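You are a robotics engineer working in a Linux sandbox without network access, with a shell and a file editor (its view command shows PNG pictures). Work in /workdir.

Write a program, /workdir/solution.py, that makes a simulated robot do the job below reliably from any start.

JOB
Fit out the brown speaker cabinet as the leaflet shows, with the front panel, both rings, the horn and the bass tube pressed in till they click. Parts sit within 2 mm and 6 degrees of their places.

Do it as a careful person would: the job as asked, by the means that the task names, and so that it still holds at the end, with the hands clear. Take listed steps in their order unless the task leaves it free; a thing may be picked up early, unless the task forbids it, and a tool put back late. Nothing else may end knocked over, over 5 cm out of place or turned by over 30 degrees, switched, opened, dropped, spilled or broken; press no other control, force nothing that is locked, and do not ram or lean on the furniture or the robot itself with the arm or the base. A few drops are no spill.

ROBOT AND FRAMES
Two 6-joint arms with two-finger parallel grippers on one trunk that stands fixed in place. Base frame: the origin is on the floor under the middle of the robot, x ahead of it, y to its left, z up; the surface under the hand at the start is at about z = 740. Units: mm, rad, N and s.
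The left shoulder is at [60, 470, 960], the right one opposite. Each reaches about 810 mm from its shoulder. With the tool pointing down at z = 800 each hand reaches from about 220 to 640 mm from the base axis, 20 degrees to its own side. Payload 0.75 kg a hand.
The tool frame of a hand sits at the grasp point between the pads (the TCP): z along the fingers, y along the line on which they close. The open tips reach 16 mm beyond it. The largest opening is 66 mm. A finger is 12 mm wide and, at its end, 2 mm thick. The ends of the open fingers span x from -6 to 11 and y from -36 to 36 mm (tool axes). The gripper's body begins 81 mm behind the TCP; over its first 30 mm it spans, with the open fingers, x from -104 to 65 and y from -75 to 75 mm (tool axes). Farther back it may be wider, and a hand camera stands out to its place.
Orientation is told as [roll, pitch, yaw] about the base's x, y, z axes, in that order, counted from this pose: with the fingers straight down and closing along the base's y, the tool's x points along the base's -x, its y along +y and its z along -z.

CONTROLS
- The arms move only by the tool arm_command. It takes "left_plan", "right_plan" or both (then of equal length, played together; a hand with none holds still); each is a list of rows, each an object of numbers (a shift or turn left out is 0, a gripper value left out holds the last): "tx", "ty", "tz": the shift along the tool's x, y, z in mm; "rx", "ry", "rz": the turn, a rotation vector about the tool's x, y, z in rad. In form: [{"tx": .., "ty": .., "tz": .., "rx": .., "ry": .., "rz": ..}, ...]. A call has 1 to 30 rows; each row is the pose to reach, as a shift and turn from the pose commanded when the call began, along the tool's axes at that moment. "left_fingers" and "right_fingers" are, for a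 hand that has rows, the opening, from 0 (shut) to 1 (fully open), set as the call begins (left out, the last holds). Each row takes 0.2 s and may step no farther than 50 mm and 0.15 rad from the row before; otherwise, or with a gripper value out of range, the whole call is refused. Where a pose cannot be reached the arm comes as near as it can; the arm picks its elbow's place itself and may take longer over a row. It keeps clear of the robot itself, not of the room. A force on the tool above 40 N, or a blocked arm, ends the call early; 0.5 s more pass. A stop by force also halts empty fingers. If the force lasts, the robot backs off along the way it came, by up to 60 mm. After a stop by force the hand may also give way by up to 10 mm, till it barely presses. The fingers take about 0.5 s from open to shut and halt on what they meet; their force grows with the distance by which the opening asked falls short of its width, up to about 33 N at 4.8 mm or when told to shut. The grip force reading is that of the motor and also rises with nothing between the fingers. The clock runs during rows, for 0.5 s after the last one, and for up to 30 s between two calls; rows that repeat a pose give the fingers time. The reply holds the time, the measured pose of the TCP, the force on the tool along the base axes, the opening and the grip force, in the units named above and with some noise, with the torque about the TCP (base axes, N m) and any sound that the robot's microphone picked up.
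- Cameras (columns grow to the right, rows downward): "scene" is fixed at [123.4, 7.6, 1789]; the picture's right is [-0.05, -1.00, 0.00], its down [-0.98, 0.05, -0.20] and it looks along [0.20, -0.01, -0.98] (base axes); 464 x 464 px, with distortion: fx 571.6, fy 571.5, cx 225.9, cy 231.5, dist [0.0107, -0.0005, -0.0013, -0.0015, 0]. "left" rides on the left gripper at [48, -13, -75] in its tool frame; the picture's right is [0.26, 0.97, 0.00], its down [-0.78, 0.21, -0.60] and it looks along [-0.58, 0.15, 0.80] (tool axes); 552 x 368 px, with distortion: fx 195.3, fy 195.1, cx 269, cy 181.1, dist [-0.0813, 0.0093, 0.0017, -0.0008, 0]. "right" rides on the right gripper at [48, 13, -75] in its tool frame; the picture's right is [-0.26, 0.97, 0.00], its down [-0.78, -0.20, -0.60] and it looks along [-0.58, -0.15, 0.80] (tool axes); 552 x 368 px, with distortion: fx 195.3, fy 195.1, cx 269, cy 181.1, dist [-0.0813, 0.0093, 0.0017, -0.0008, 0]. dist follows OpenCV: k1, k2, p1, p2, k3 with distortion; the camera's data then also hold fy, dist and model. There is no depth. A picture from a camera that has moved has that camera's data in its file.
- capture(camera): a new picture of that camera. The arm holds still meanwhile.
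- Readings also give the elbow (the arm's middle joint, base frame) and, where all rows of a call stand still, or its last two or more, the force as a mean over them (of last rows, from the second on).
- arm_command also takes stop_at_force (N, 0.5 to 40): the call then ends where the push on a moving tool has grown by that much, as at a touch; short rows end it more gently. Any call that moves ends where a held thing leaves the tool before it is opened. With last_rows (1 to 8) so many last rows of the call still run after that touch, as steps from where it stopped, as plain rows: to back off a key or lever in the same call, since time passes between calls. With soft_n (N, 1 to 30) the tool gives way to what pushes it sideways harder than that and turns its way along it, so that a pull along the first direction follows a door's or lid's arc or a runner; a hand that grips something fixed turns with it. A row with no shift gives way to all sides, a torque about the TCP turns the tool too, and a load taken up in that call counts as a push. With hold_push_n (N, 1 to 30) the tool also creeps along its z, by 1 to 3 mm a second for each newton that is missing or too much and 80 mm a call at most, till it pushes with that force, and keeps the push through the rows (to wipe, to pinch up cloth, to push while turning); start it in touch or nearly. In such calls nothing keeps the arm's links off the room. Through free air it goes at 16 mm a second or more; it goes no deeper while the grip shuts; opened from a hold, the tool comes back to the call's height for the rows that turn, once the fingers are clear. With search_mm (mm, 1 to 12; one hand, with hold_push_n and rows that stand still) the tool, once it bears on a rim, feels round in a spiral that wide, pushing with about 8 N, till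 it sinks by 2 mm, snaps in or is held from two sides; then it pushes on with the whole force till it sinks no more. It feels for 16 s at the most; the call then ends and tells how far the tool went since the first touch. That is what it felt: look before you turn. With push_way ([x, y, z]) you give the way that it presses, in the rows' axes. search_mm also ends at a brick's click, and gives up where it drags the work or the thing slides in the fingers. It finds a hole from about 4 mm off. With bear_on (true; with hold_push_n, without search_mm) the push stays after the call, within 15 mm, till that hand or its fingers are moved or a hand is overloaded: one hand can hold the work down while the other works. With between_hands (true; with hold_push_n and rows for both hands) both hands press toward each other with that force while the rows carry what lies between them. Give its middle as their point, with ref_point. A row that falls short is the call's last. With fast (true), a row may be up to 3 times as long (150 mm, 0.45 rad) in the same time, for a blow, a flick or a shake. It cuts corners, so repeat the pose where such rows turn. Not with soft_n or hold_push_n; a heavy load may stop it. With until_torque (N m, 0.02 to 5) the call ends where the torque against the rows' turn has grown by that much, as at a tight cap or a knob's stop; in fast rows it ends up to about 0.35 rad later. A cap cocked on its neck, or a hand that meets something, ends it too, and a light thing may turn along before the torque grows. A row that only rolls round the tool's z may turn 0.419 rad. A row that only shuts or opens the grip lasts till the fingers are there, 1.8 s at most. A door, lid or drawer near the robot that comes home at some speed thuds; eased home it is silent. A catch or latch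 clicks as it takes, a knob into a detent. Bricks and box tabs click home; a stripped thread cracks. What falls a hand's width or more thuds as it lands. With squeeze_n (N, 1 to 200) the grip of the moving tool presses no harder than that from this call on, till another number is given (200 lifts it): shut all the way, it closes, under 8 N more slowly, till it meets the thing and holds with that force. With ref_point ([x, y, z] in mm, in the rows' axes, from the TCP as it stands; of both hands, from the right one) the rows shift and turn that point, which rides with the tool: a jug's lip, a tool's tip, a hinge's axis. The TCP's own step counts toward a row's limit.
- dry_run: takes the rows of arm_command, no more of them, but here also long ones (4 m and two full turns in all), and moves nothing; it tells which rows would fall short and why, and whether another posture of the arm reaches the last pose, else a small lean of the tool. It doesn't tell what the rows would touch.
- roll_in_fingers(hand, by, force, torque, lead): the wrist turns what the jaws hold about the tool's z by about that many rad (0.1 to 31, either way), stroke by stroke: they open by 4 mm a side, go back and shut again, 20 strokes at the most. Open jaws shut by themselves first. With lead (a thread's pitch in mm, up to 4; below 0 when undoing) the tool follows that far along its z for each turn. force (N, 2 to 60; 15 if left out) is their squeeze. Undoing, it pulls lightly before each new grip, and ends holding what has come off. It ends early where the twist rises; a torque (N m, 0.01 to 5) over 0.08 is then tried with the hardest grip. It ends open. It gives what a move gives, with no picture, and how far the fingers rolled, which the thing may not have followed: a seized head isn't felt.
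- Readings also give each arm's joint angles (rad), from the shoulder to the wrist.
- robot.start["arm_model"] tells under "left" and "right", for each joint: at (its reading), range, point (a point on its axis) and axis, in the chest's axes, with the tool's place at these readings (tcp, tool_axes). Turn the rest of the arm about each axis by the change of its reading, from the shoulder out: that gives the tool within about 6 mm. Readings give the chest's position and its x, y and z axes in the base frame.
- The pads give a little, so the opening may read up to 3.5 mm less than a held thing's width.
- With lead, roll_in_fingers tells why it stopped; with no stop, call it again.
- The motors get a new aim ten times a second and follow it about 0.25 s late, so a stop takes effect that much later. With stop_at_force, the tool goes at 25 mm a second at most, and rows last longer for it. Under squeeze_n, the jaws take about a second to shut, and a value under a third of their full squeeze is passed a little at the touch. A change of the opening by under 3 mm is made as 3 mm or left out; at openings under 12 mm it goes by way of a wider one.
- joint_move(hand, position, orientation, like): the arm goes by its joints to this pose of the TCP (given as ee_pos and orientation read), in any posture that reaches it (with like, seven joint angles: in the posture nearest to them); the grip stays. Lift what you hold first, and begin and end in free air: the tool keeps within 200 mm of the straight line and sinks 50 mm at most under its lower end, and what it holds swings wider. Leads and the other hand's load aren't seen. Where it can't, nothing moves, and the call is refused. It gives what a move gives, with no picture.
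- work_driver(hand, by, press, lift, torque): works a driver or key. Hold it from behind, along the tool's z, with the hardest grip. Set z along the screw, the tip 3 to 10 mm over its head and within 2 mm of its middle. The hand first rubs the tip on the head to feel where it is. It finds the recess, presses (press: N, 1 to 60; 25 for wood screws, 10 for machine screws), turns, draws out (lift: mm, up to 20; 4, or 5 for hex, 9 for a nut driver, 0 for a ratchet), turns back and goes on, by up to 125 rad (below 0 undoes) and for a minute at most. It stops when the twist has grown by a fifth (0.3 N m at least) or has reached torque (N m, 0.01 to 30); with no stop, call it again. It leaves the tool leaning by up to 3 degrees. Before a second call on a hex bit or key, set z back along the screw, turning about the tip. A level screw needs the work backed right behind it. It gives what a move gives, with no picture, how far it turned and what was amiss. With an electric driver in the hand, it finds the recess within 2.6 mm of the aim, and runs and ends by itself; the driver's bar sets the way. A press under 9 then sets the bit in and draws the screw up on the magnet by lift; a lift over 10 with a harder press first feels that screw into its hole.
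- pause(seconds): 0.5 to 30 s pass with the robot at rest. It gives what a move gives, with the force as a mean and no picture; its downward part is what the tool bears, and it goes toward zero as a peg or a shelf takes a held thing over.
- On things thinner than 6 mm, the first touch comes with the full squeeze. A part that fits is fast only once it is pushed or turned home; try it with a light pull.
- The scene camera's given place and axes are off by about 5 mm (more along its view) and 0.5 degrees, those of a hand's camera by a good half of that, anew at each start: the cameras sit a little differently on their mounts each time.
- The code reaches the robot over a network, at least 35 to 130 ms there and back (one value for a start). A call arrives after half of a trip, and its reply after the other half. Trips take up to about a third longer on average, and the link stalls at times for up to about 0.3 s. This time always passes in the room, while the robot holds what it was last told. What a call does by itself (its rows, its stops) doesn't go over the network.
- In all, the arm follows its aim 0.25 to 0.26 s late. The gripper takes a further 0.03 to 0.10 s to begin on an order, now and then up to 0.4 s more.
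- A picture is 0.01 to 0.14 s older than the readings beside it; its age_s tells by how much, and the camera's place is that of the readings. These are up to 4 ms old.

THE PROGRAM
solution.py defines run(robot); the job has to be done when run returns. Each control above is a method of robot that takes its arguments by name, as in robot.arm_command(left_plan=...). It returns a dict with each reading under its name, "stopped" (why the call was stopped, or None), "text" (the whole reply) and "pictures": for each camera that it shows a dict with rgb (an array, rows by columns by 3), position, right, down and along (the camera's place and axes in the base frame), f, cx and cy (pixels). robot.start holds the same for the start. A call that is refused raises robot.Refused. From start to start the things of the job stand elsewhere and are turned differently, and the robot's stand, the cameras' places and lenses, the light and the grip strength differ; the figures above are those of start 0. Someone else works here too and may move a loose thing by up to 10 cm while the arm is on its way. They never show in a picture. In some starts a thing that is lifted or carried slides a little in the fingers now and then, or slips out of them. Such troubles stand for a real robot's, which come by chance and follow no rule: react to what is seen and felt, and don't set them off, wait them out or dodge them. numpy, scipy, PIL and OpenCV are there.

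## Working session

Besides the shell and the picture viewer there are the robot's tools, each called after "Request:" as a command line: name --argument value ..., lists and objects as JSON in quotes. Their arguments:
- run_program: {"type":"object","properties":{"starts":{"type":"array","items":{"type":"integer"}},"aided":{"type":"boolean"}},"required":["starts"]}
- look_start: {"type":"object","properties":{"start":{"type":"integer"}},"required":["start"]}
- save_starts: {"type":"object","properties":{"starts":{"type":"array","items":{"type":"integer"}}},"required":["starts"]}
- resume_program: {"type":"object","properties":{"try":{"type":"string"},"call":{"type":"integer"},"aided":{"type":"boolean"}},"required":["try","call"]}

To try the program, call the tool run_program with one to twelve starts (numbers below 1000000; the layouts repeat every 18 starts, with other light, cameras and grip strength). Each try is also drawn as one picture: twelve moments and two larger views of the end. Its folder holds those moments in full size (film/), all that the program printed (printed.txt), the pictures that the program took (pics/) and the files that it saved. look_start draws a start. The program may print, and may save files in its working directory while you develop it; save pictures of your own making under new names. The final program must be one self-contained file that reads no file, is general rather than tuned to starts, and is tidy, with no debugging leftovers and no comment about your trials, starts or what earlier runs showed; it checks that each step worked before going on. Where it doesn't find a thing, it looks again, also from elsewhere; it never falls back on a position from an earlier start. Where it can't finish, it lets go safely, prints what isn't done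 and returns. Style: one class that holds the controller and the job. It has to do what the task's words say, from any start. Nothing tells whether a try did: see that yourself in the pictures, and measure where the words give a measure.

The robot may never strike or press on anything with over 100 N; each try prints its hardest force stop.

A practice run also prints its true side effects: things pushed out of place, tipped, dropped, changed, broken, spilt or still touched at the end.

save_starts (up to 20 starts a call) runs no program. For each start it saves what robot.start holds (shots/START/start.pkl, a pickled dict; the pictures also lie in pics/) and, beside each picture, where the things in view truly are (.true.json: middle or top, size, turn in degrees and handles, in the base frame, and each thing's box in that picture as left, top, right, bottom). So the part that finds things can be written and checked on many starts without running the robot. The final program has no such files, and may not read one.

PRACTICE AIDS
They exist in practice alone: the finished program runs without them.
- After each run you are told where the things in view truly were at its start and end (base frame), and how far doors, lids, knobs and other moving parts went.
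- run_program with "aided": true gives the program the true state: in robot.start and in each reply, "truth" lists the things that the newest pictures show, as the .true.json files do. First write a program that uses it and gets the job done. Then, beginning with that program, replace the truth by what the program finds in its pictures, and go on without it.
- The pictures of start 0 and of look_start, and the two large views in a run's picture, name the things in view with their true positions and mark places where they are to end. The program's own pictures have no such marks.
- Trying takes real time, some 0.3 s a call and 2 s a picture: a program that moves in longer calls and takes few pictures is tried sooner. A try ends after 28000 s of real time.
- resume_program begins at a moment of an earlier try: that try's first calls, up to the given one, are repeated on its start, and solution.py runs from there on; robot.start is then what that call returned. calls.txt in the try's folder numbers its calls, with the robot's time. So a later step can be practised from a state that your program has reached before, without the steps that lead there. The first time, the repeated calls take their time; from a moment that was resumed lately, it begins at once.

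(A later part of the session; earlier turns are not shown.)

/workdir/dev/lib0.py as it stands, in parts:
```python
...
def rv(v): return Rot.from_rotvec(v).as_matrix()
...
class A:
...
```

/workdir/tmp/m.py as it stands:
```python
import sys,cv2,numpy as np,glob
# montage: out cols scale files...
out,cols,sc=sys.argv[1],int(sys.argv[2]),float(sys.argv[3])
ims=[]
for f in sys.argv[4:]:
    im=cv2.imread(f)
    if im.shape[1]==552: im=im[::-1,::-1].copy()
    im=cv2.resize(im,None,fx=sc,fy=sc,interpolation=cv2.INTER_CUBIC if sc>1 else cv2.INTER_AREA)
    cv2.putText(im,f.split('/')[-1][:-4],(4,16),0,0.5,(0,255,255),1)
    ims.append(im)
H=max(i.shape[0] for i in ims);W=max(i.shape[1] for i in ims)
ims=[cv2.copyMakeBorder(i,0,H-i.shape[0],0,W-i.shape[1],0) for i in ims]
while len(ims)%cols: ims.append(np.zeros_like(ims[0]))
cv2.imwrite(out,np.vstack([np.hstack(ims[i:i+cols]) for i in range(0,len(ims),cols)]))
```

View /workdir/tmp/a.png

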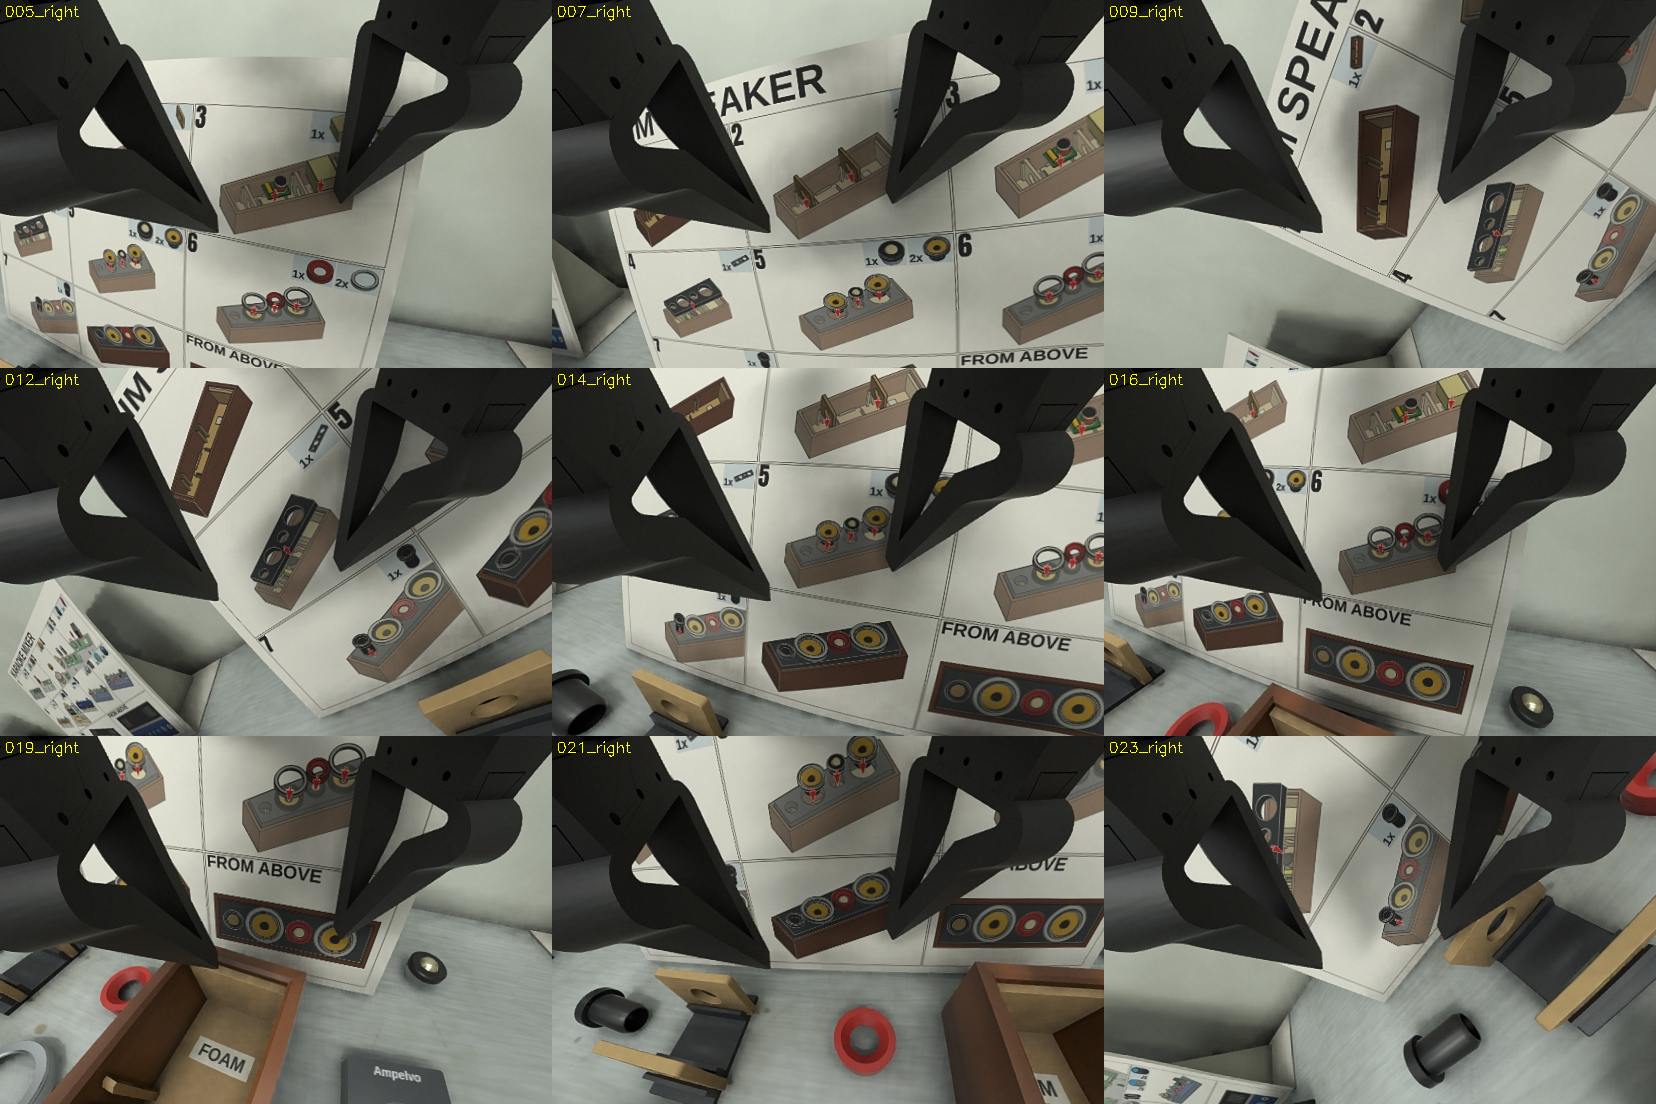

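```bash
cd /workdir; python3 - <<'E'
import pickle,cv2,numpy as np
ims=[]
for i in range(18):
    s=pickle.load(open(f'shots/{i}/start.pkl','rb'))
    for c in ['left','right']:
        im=cv2.resize(s['pictures'][c]['rgb'][::-1,::-1,::-1],None,fx=.5,fy=.5,interpolation=cv2.INTER_AREA)
        cv2.putText(im,f'{i}{c[0]}',(3,178),0,.5,(0,0,255),2); ims.append(im)
cv2.imwrite('tmp/a.png',np.vstack([np.hstack(ims[i:i+6]) for i in range(0,36,6)]))
def crop(f,x0,y0,x1,y1,sc):
    im=cv2.imread('runs/004_start1/pics/'+f)[::-1,::-1]
    return cv2.resize(im[y0:y1,x0:x1],None,fx=sc,fy=sc,interpolation=cv2.INTER_LANCZOS4)
a=crop('005_right.png',210,130,370,240,5); b=crop('007_right.png',210,125,370,235,5)
c=crop('007_right.png',392,100,552,210,5); d=crop('016_right.png',225,0,385,110,5)
cv2.imwrite('tmp/b.png',np.vstack([np.hstack([a,b]),np.hstack([c,d])]))
E
cat runs/004_start1/pics/005_right.json
```

```text
{"position": [501.5, -204.5, 1005.2], "right": [-0.1509, 0.9883, 0.023], "down": [0.3911, 0.0384, 0.9196], "along": [0.9078, 0.1477, -0.3923], "f": 195.3, "cx": 269.0, "cy": 181.1, "fy": 195.1, "dist": [-0.0813, 0.0093, 0.0017, -0.0008, 0], "model": "radial", "age_s": 0.029}
```

View /workdir/tmp/a.png

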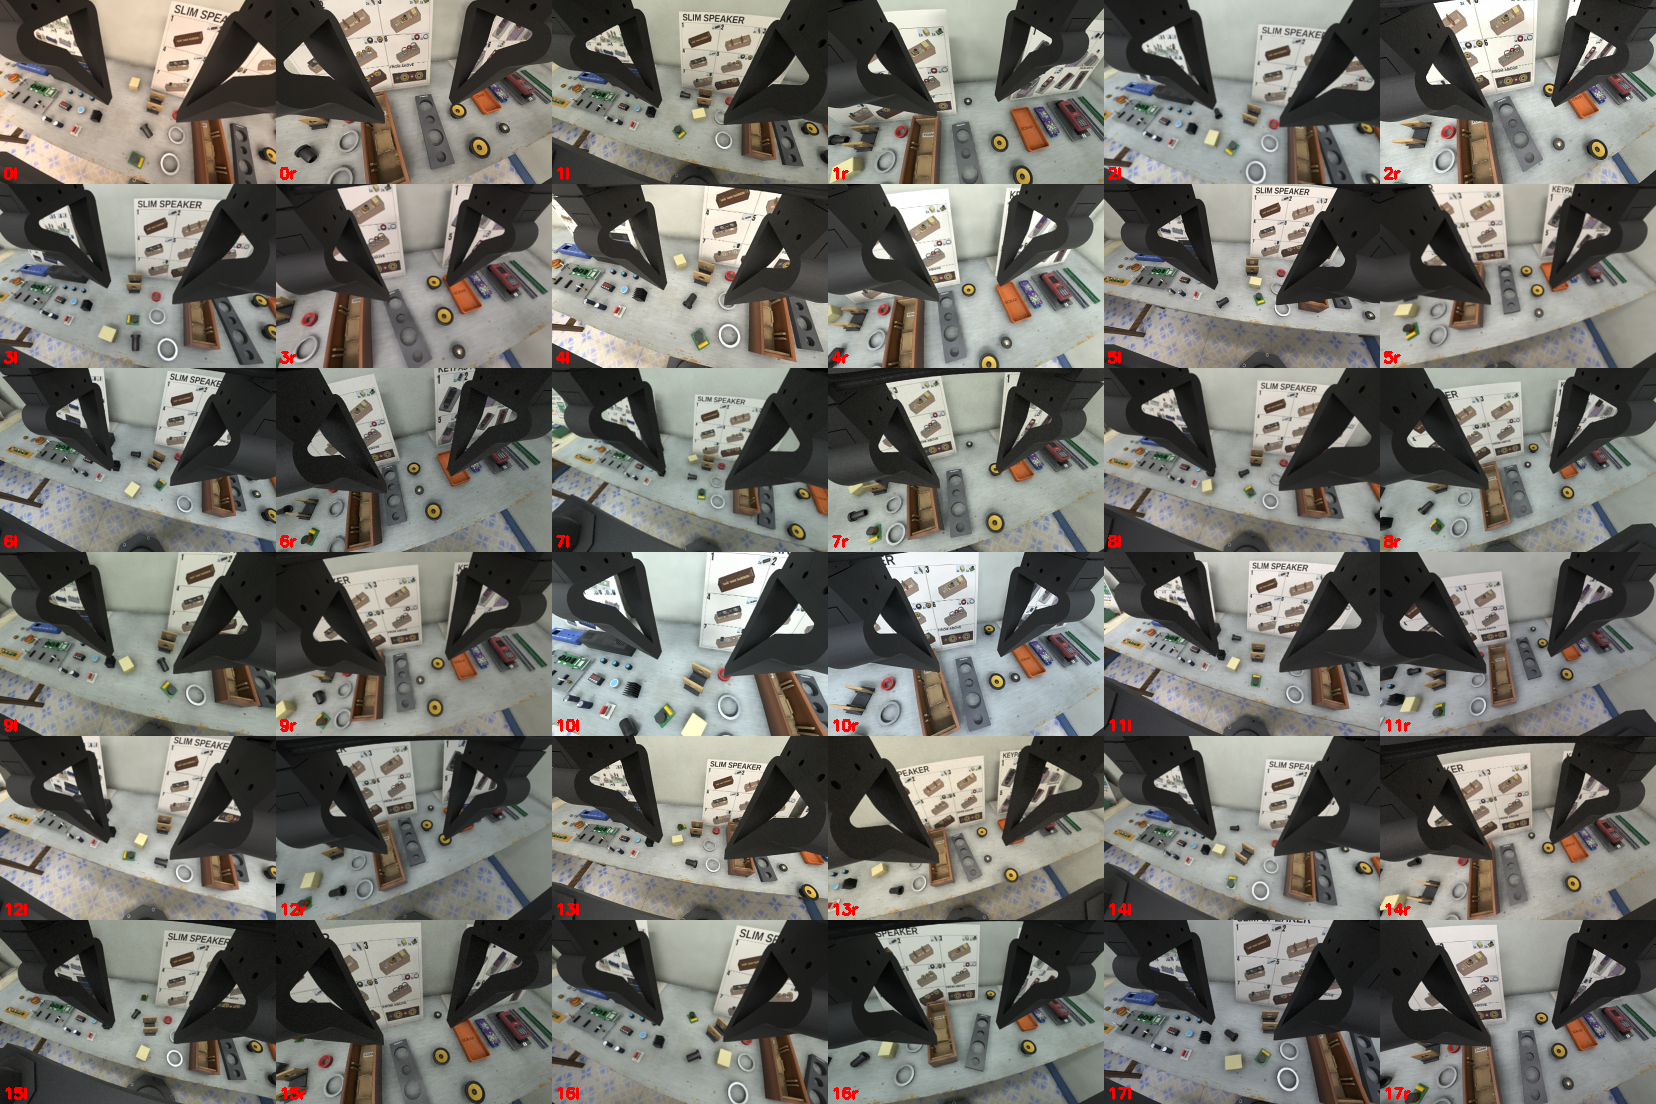

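View /workdir/tmp/b.png

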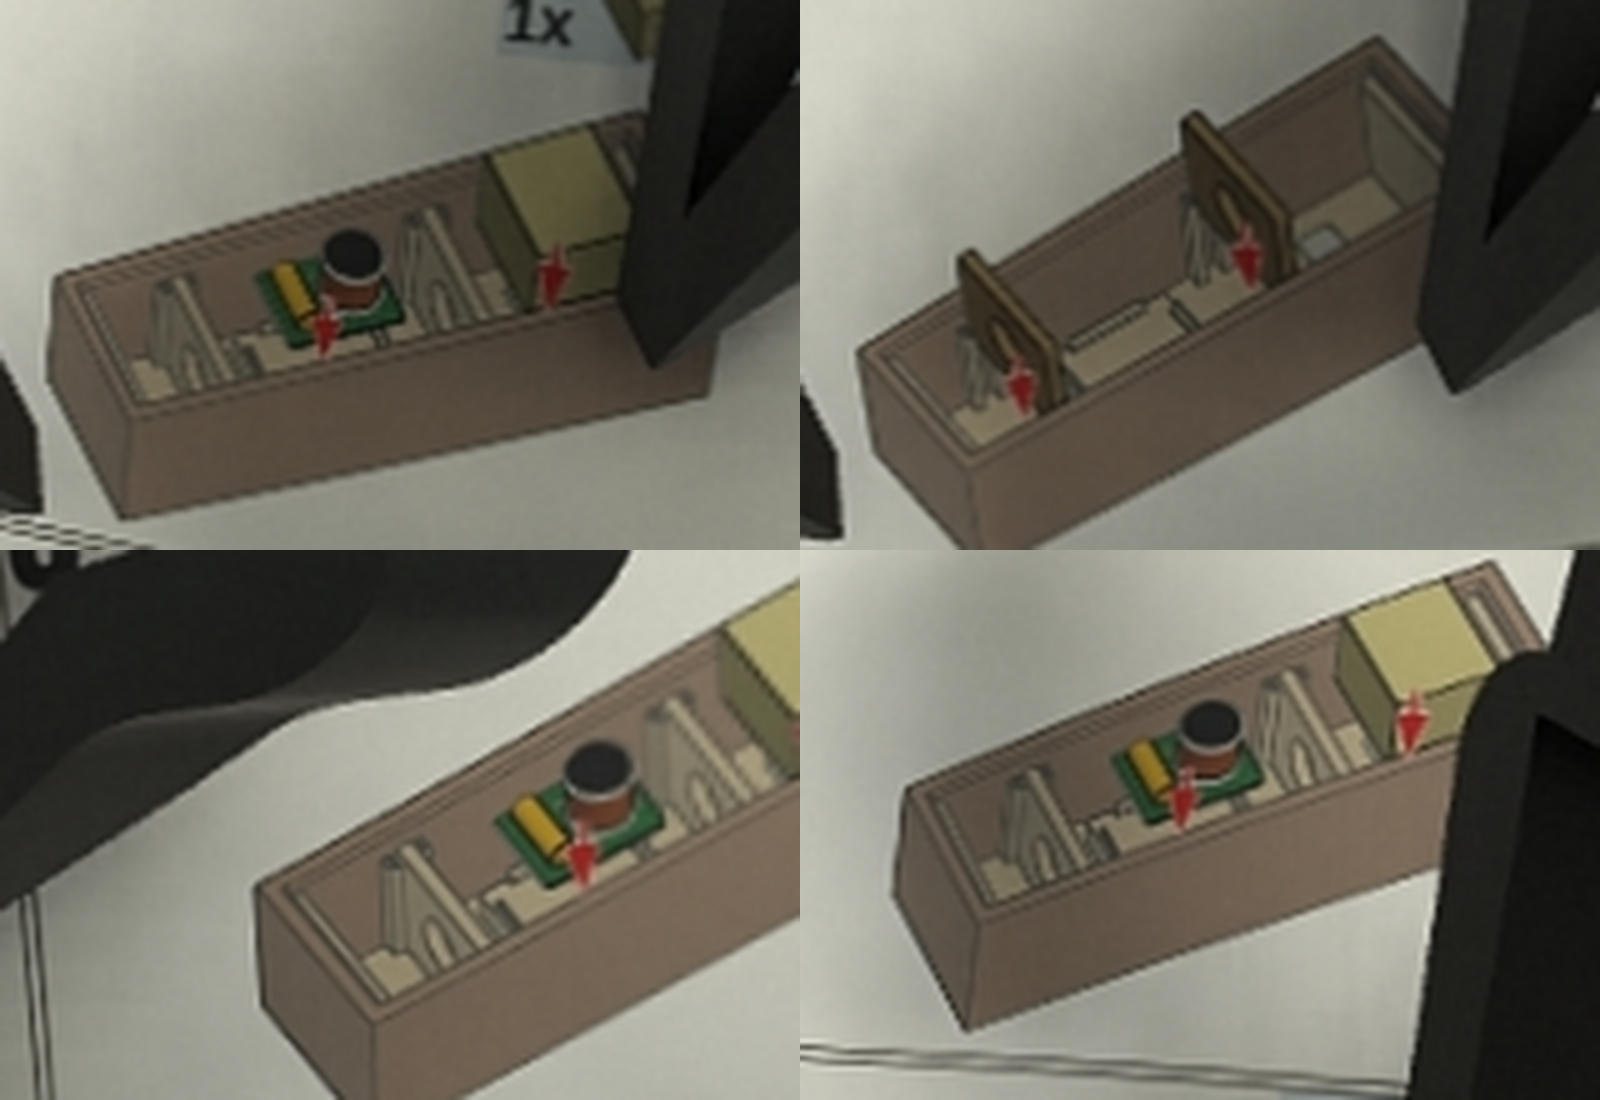

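```bash
cd /workdir/runs/004_start1/pics; python3 ../../../tmp/m.py ../../../tmp/a.png 2 1.6 029_right.png 031_right.png 034_right.png 036_right.png 038_right.png 041_right.png;  python3 ../../../tmp/m.py ../../../tmp/b.png 3 1 044_right.png 048_right.png 052_right.png 055_right.png 059_right.png 062_right.png 067_right.png 082_left.png 085_left.png 089_left.png 092_left.png 096_left.png 100_left.png 103_left.png 107_left.png
```

```text
(no output)
```

View /workdir/tmp/a.png

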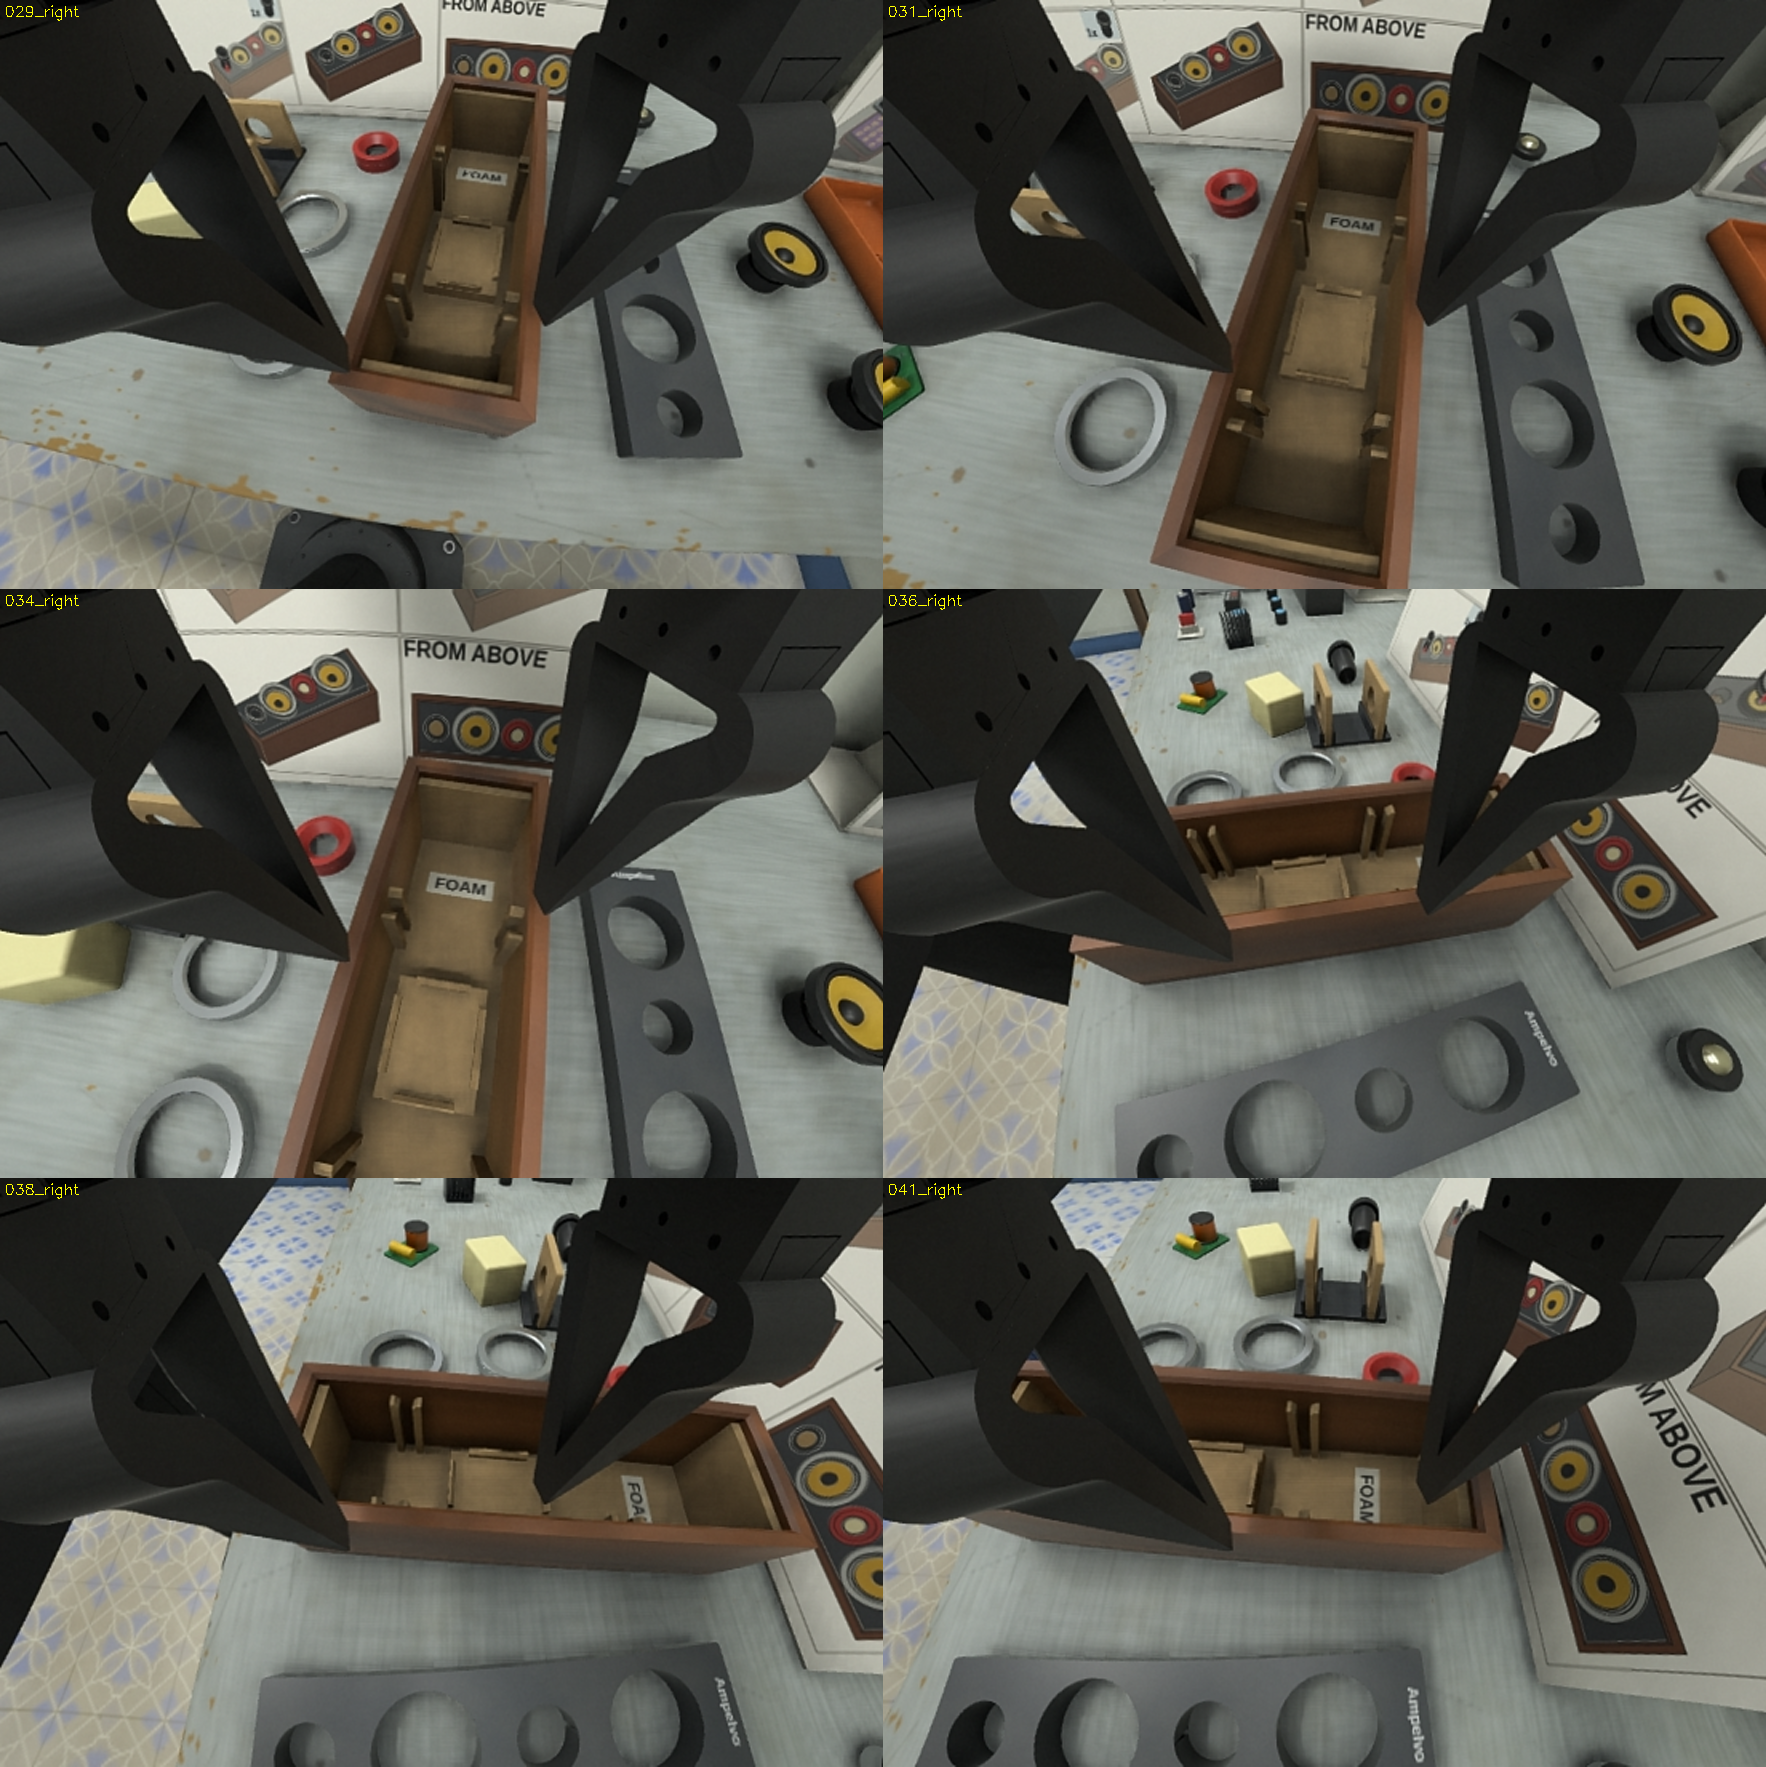

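View /workdir/tmp/b.png

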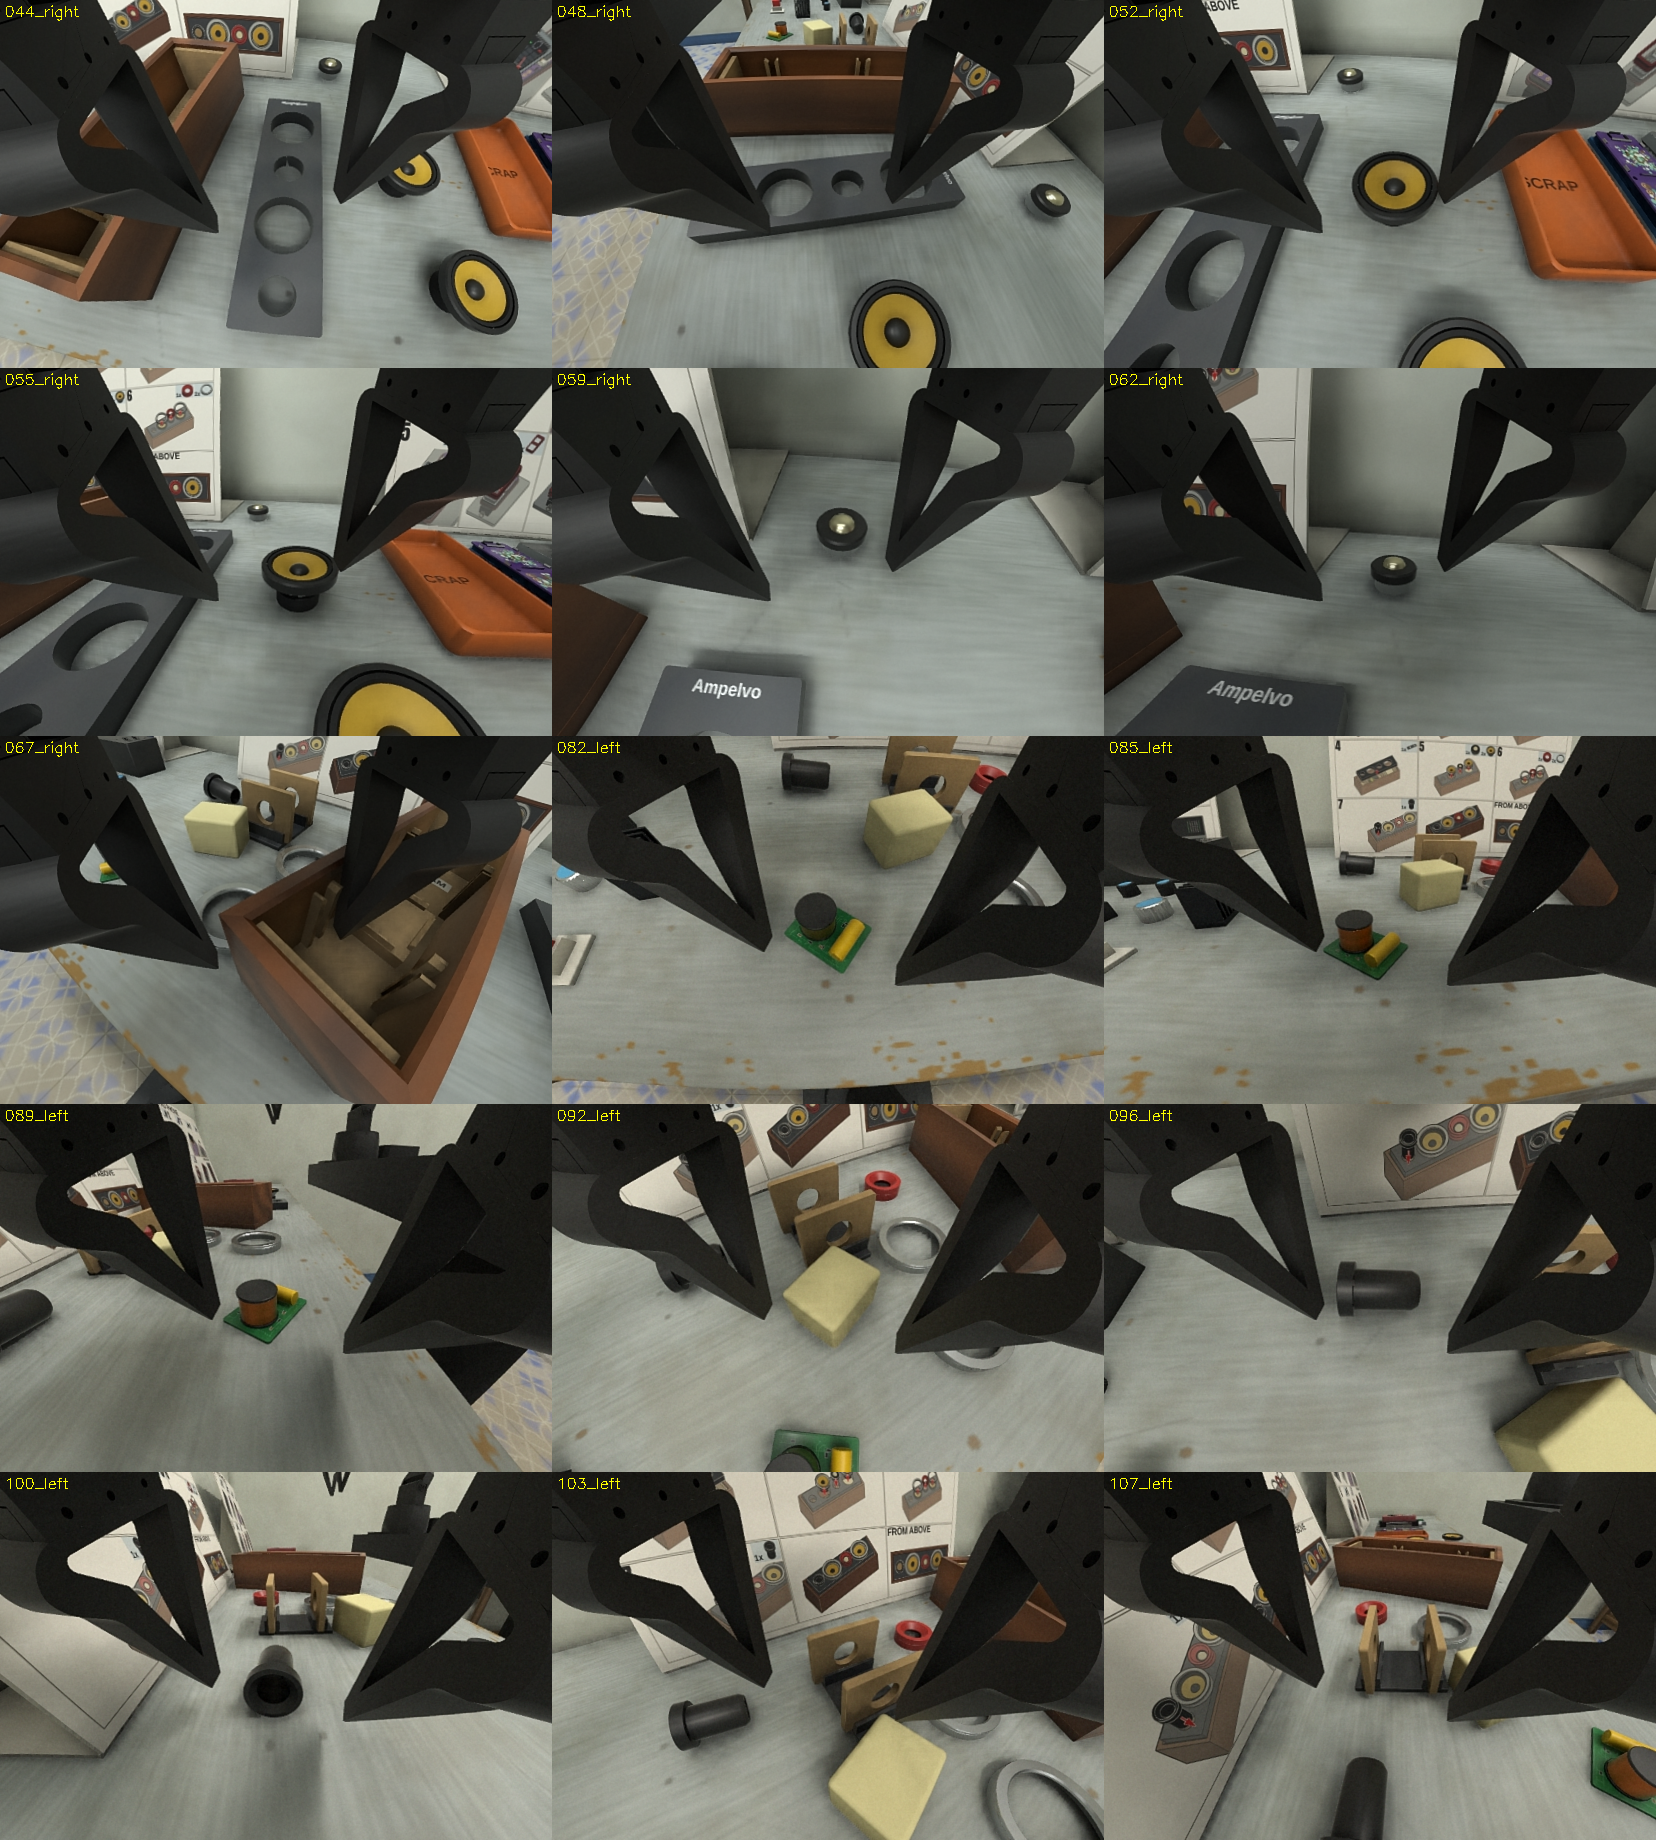

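```bash
cd /workdir; cat >> dev/lib0.py <<'E'

def rot_about(a,t): return rv(np.asarray(a)*t)
class Kin:
    """spherical wrist; q=(yaw,shoulder,elbow,roll,pitch,spin) as read"""
    def __init__(s,start,h):
        m=start['arm_model'][h]; k=[0,1,3,4,5,6]
        s.q0=np.array(m['at'])[k]; s.P=np.array(m['point'])[k]+[0,0,960]; s.A=np.array(m['axis'])[k]
        s.A/=np.linalg.norm(s.A,axis=1)[:,None]
        s.p0=np.array(m['tcp'])+[0,0,960]; s.R0=Rot.from_matrix(np.array(m['tool_axes']).T).as_matrix()
    def fk(s,q):
        R=np.eye(3); t=np.zeros(3); ax=[]; pt=[]
        for a,p,d in zip(s.A,s.P,q-s.q0):
            ax.append(R@a); pt.append(R@p+t)
            Q=rv(a*d); t=t+R@(p-Q@p); R=R@Q
        p=R@s.p0+t; ax=np.array(ax); pt=np.array(pt)
        J=np.r_[np.cross(ax,p-pt).T,ax.T]
        return p,R@s.R0,J
    def ik(s,p,R,q):
        q=np.array(q,float)
        for _ in range(30):
            pp,RQ,J=s.fk(q); e=np.r_[p-pp,Rot.from_matrix(R@RQ.T).as_rotvec()]
            d=np.linalg.solve(J,e); q+=d*min(1,0.3/max(1e-9,abs(d).max()))
            if abs(d).max()<1e-7: break
        return q
def qread(r,h): return np.array(r[h+'_joint angles'])[[0,1,3,4,5,6]]
E
cat > solution.py <<'E'
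import sys; sys.path.insert(0,'/workdir/dev')
from lib0 import *
def run(robot):
    a=A(robot); rng=np.random.default_rng(0); L=[]
    def go(h,p,R,tag,**kw):
        r=a.go(h,p,R,**kw); L.append((tag,h,a.cmd[h],r)); return r
    go('left',[300,350,1000],[0,0,0],'park')
    k=Kin(robot.start,'right')
    go('right',[380,-200,900],[0,0,0],'home')
    q=k.ik(*a.cmd['right'],qread(a.last,'right'))
    for j in range(6):
        for d in (0.08,0.06,0.05,0.04,0.03,0.02,0.0,-0.08,-0.04,-0.02,0):
            qq=q.copy(); qq[j]+=d
            go('right',*k.fk(qq)[:2],f'j{j}')
    for t in (0.5,2,5):
        r=robot.pause(seconds=t); print(r['text']); L.append(('pause','right',a.cmd['right'],r))
    for i in range(25):
        go('right',np.array([380,-220,900])+rng.uniform(-1,1,3)*[70,70,30],rng.uniform(-1,1,3)*[.3,.3,1],'rand',step=[35,10][i%2])
    # press on the table
    go('right',[290,-330,900],[0,0,0],'x',right_fingers=0.0)
    go('right',[270,-340,780],[0,0,0],'x')
    q=k.ik(*a.cmd['right'],qread(a.last,'right'))
    for z in (765,755,745,735,720,705,690,670,650,700,750,800):
        r=go('right',[270,-340,z],[0,0,0],'press',step=10,hold=2)
        print(r['right_ft_torque'])
        if r['stopped']: print(r['text'])
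    go('right',[270,-340,900],[0,0,0],'x',right_fingers=1.0)
    pickle.dump((robot.start,L),open('dyn.pkl','wb'))
E
```

```text
(no output)
```

Request:
run_program --starts '[1]'

```text
start 1: the program ran to its end; ended at 149 s after 111 calls; force stops 8, the hardest at 62 N; side effects: none; picture: runs/005_start1/film.png
truly, at the start (base frame, mm): brown speaker cabinet middle [404.0, -158.0, 771.0], turned -94.0 degrees; green crossover board middle [326.0, 110.0, 751.0], turned -36.0 degrees; foam block middle [403.0, 51.0, 758.0], turned -66.0 degrees; cabinet brace middle [461.0, 40.0, 768.0], turned -90.0 degrees; cabinet brace middle [509.0, 40.0, 768.0], turned -90.0 degrees; woofer middle [320.0, -409.0, 756.0], turned 57.0 degrees; woofer middle [414.0, -375.0, 756.0], turned 90.0 degrees; tweeter middle [582.0, -308.0, 752.0], turned -97.0 degrees; grey front panel middle [390.0, -273.0, 748.0], turned -87.0 degrees; silver trim ring middle [329.0, -50.0, 745.0], turned -95.0 degrees; silver trim ring middle [414.0, -40.0, 745.0], turned -84.0 degrees; red tweeter horn middle [497.0, -71.0, 747.0], turned -87.0 degrees; black bass tube middle [488.0, 127.0, 754.0], turned 176.0 degrees; speaker leaflet middle [604.0, -49.0, 887.0], turned -90.0 degrees; orange scrap tray middle [445.0, -500.0, 751.0], turned -90.0 degrees; brace stand middle [485.0, 40.0, 748.0], turned -90.0 degrees
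truly, at the end (base frame, mm): brown speaker cabinet middle [404.0, -158.0, 771.0], turned -94.0 degrees; green crossover board middle [326.0, 110.0, 751.0], turned -36.0 degrees; foam block middle [403.0, 51.0, 758.0], turned -66.0 degrees; cabinet brace middle [461.0, 40.0, 768.0], turned -90.0 degrees; cabinet brace middle [509.0, 40.0, 768.0], turned -90.0 degrees; woofer middle [320.0, -409.0, 756.0], turned 57.0 degrees; woofer middle [414.0, -375.0, 756.0], turned 90.0 degrees; tweeter middle [582.0, -308.0, 752.0], turned -97.0 degrees; grey front panel middle [390.0, -273.0, 748.0], turned -87.0 degrees; silver trim ring middle [329.0, -50.0, 745.0], turned -95.0 degrees; silver trim ring middle [414.0, -40.0, 745.0], turned -84.0 degrees; red tweeter horn middle [497.0, -71.0, 747.0], turned -87.0 degrees; black bass tube middle [488.0, 127.0, 754.0], turned 176.0 degrees; blue capacitor middle [305.0, 360.0, 756.0], turned -140.0 degrees; red fuse middle [310.0, 295.0, 756.0], turned -90.0 degrees; blue capacitor middle [305.0, 415.0, 756.0], turned -55.0 degrees
 [1.2, -0.4, 3.9]
right_ft_torque: [-0.04, 0.02, -0.01]
right_width: 0.0
right_gripper_force: 0.1
right_joint angles: [0.538, 0.257, 0.0, 2.501, 0.033, 0.356, 0.496]
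right_elbow: [175.0, -402.2, 1234.9]
right joints allow a turn about the tool's z of: [2.443, -3.491]
chest position: [0.1, 0.1, 960.0]
chest axes: [[1.0, 0.0, 0.0], [0.0, 1.0, 0.0], [0.0, 0.0, 1.0]]
stops so far: 7, the hardest at 62 N
stopped in row 3 (right hand): the force on the tool passed its limit at 48 N (the readings are from after the stop); the commanded pose is now the measured one
 143.7 right [ 270. -340.  700.] err [ 5.3  1.2 57.4] [ 1.498 -1.193  0.818] F [0.2, -0.7, 2.7] w 0.0 stopped in row 3 (right hand): the force on the tool passed its limit at 52 N (the readings are from after the stop); the commanded pose is now the measured one ['stops so far: 8, the hardest at 62 N', 'stopped in row 3 (right hand): the force on the tool passed its limit at 52 N (the readings are from after the stop); the commanded pose is now the measured one']
  resync
[-0.07, 0.02, 0.04]
clock: 143.7
left_ee_pos: [300.3, 349.5, 999.2]
left_orientation: [-0.016, 0.004, 0.002]
left_ft_force: [-0.5, -0.8, -0.8]
left_ft_torque: [0.02, 0.0, 0.03]
left_width: 65.9
left_gripper_force: 0.1
left_joint angles: [0.452, -0.278, 0.0, 2.068, 0.016, 1.347, 0.449]
left_elbow: [38.1, 480.9, 1264.9]
right_ee_pos: [275.3, -338.8, 757.4]
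right_orientation: [0.026, -0.021, 0.014]
right_ft_force: [0.2, -0.7, 2.7]
right_ft_torque: [-0.07, 0.02, 0.04]
right_width: 0.0
right_gripper_force: 0.1
right_joint angles: [0.538, 0.255, 0.0, 2.501, 0.037, 0.356, 0.489]
right_elbow: [175.0, -402.2, 1234.9]
right joints allow a turn about the tool's z of: [2.443, -3.491]
chest position: [0.1, 0.1, 960.0]
chest axes: [[1.0, 0.0, 0.0], [0.0, 1.0, 0.0], [0.0, 0.0, 1.0]]
stops so far: 8, the hardest at 62 N
stopped in row 3 (right hand): the force on the tool passed its limit at 52 N (the readings are from after the stop); the commanded pose is now the measured one
 144.9 right [ 270. -340.  750.] err [5.5 0.7 7.3] [ 0.689 -1.317  0.122] F [-4.4, -2.4, 28.6] w 0.0 None ['stops so far: 8, the hardest at 62 N']
[0.01, 0.23, 0.05]
 146.9 right [ 270. -340.  800.] err [-2.6 -3.6 -4.4] [-0.516  0.516  0.002] F [-0.8, -0.4, -3.1] w 0.0 None ['stops so far: 8, the hardest at 62 N']
[0.0, 0.0, 0.08]
 148.6 right [ 270. -340.  900.] err [-5.7 -3.  -5.8] [-0.686  0.804 -0.282] F [0.1, 0.4, -1.8] w 65.7 None ['stops so far: 8, the hardest at 62 N']
```

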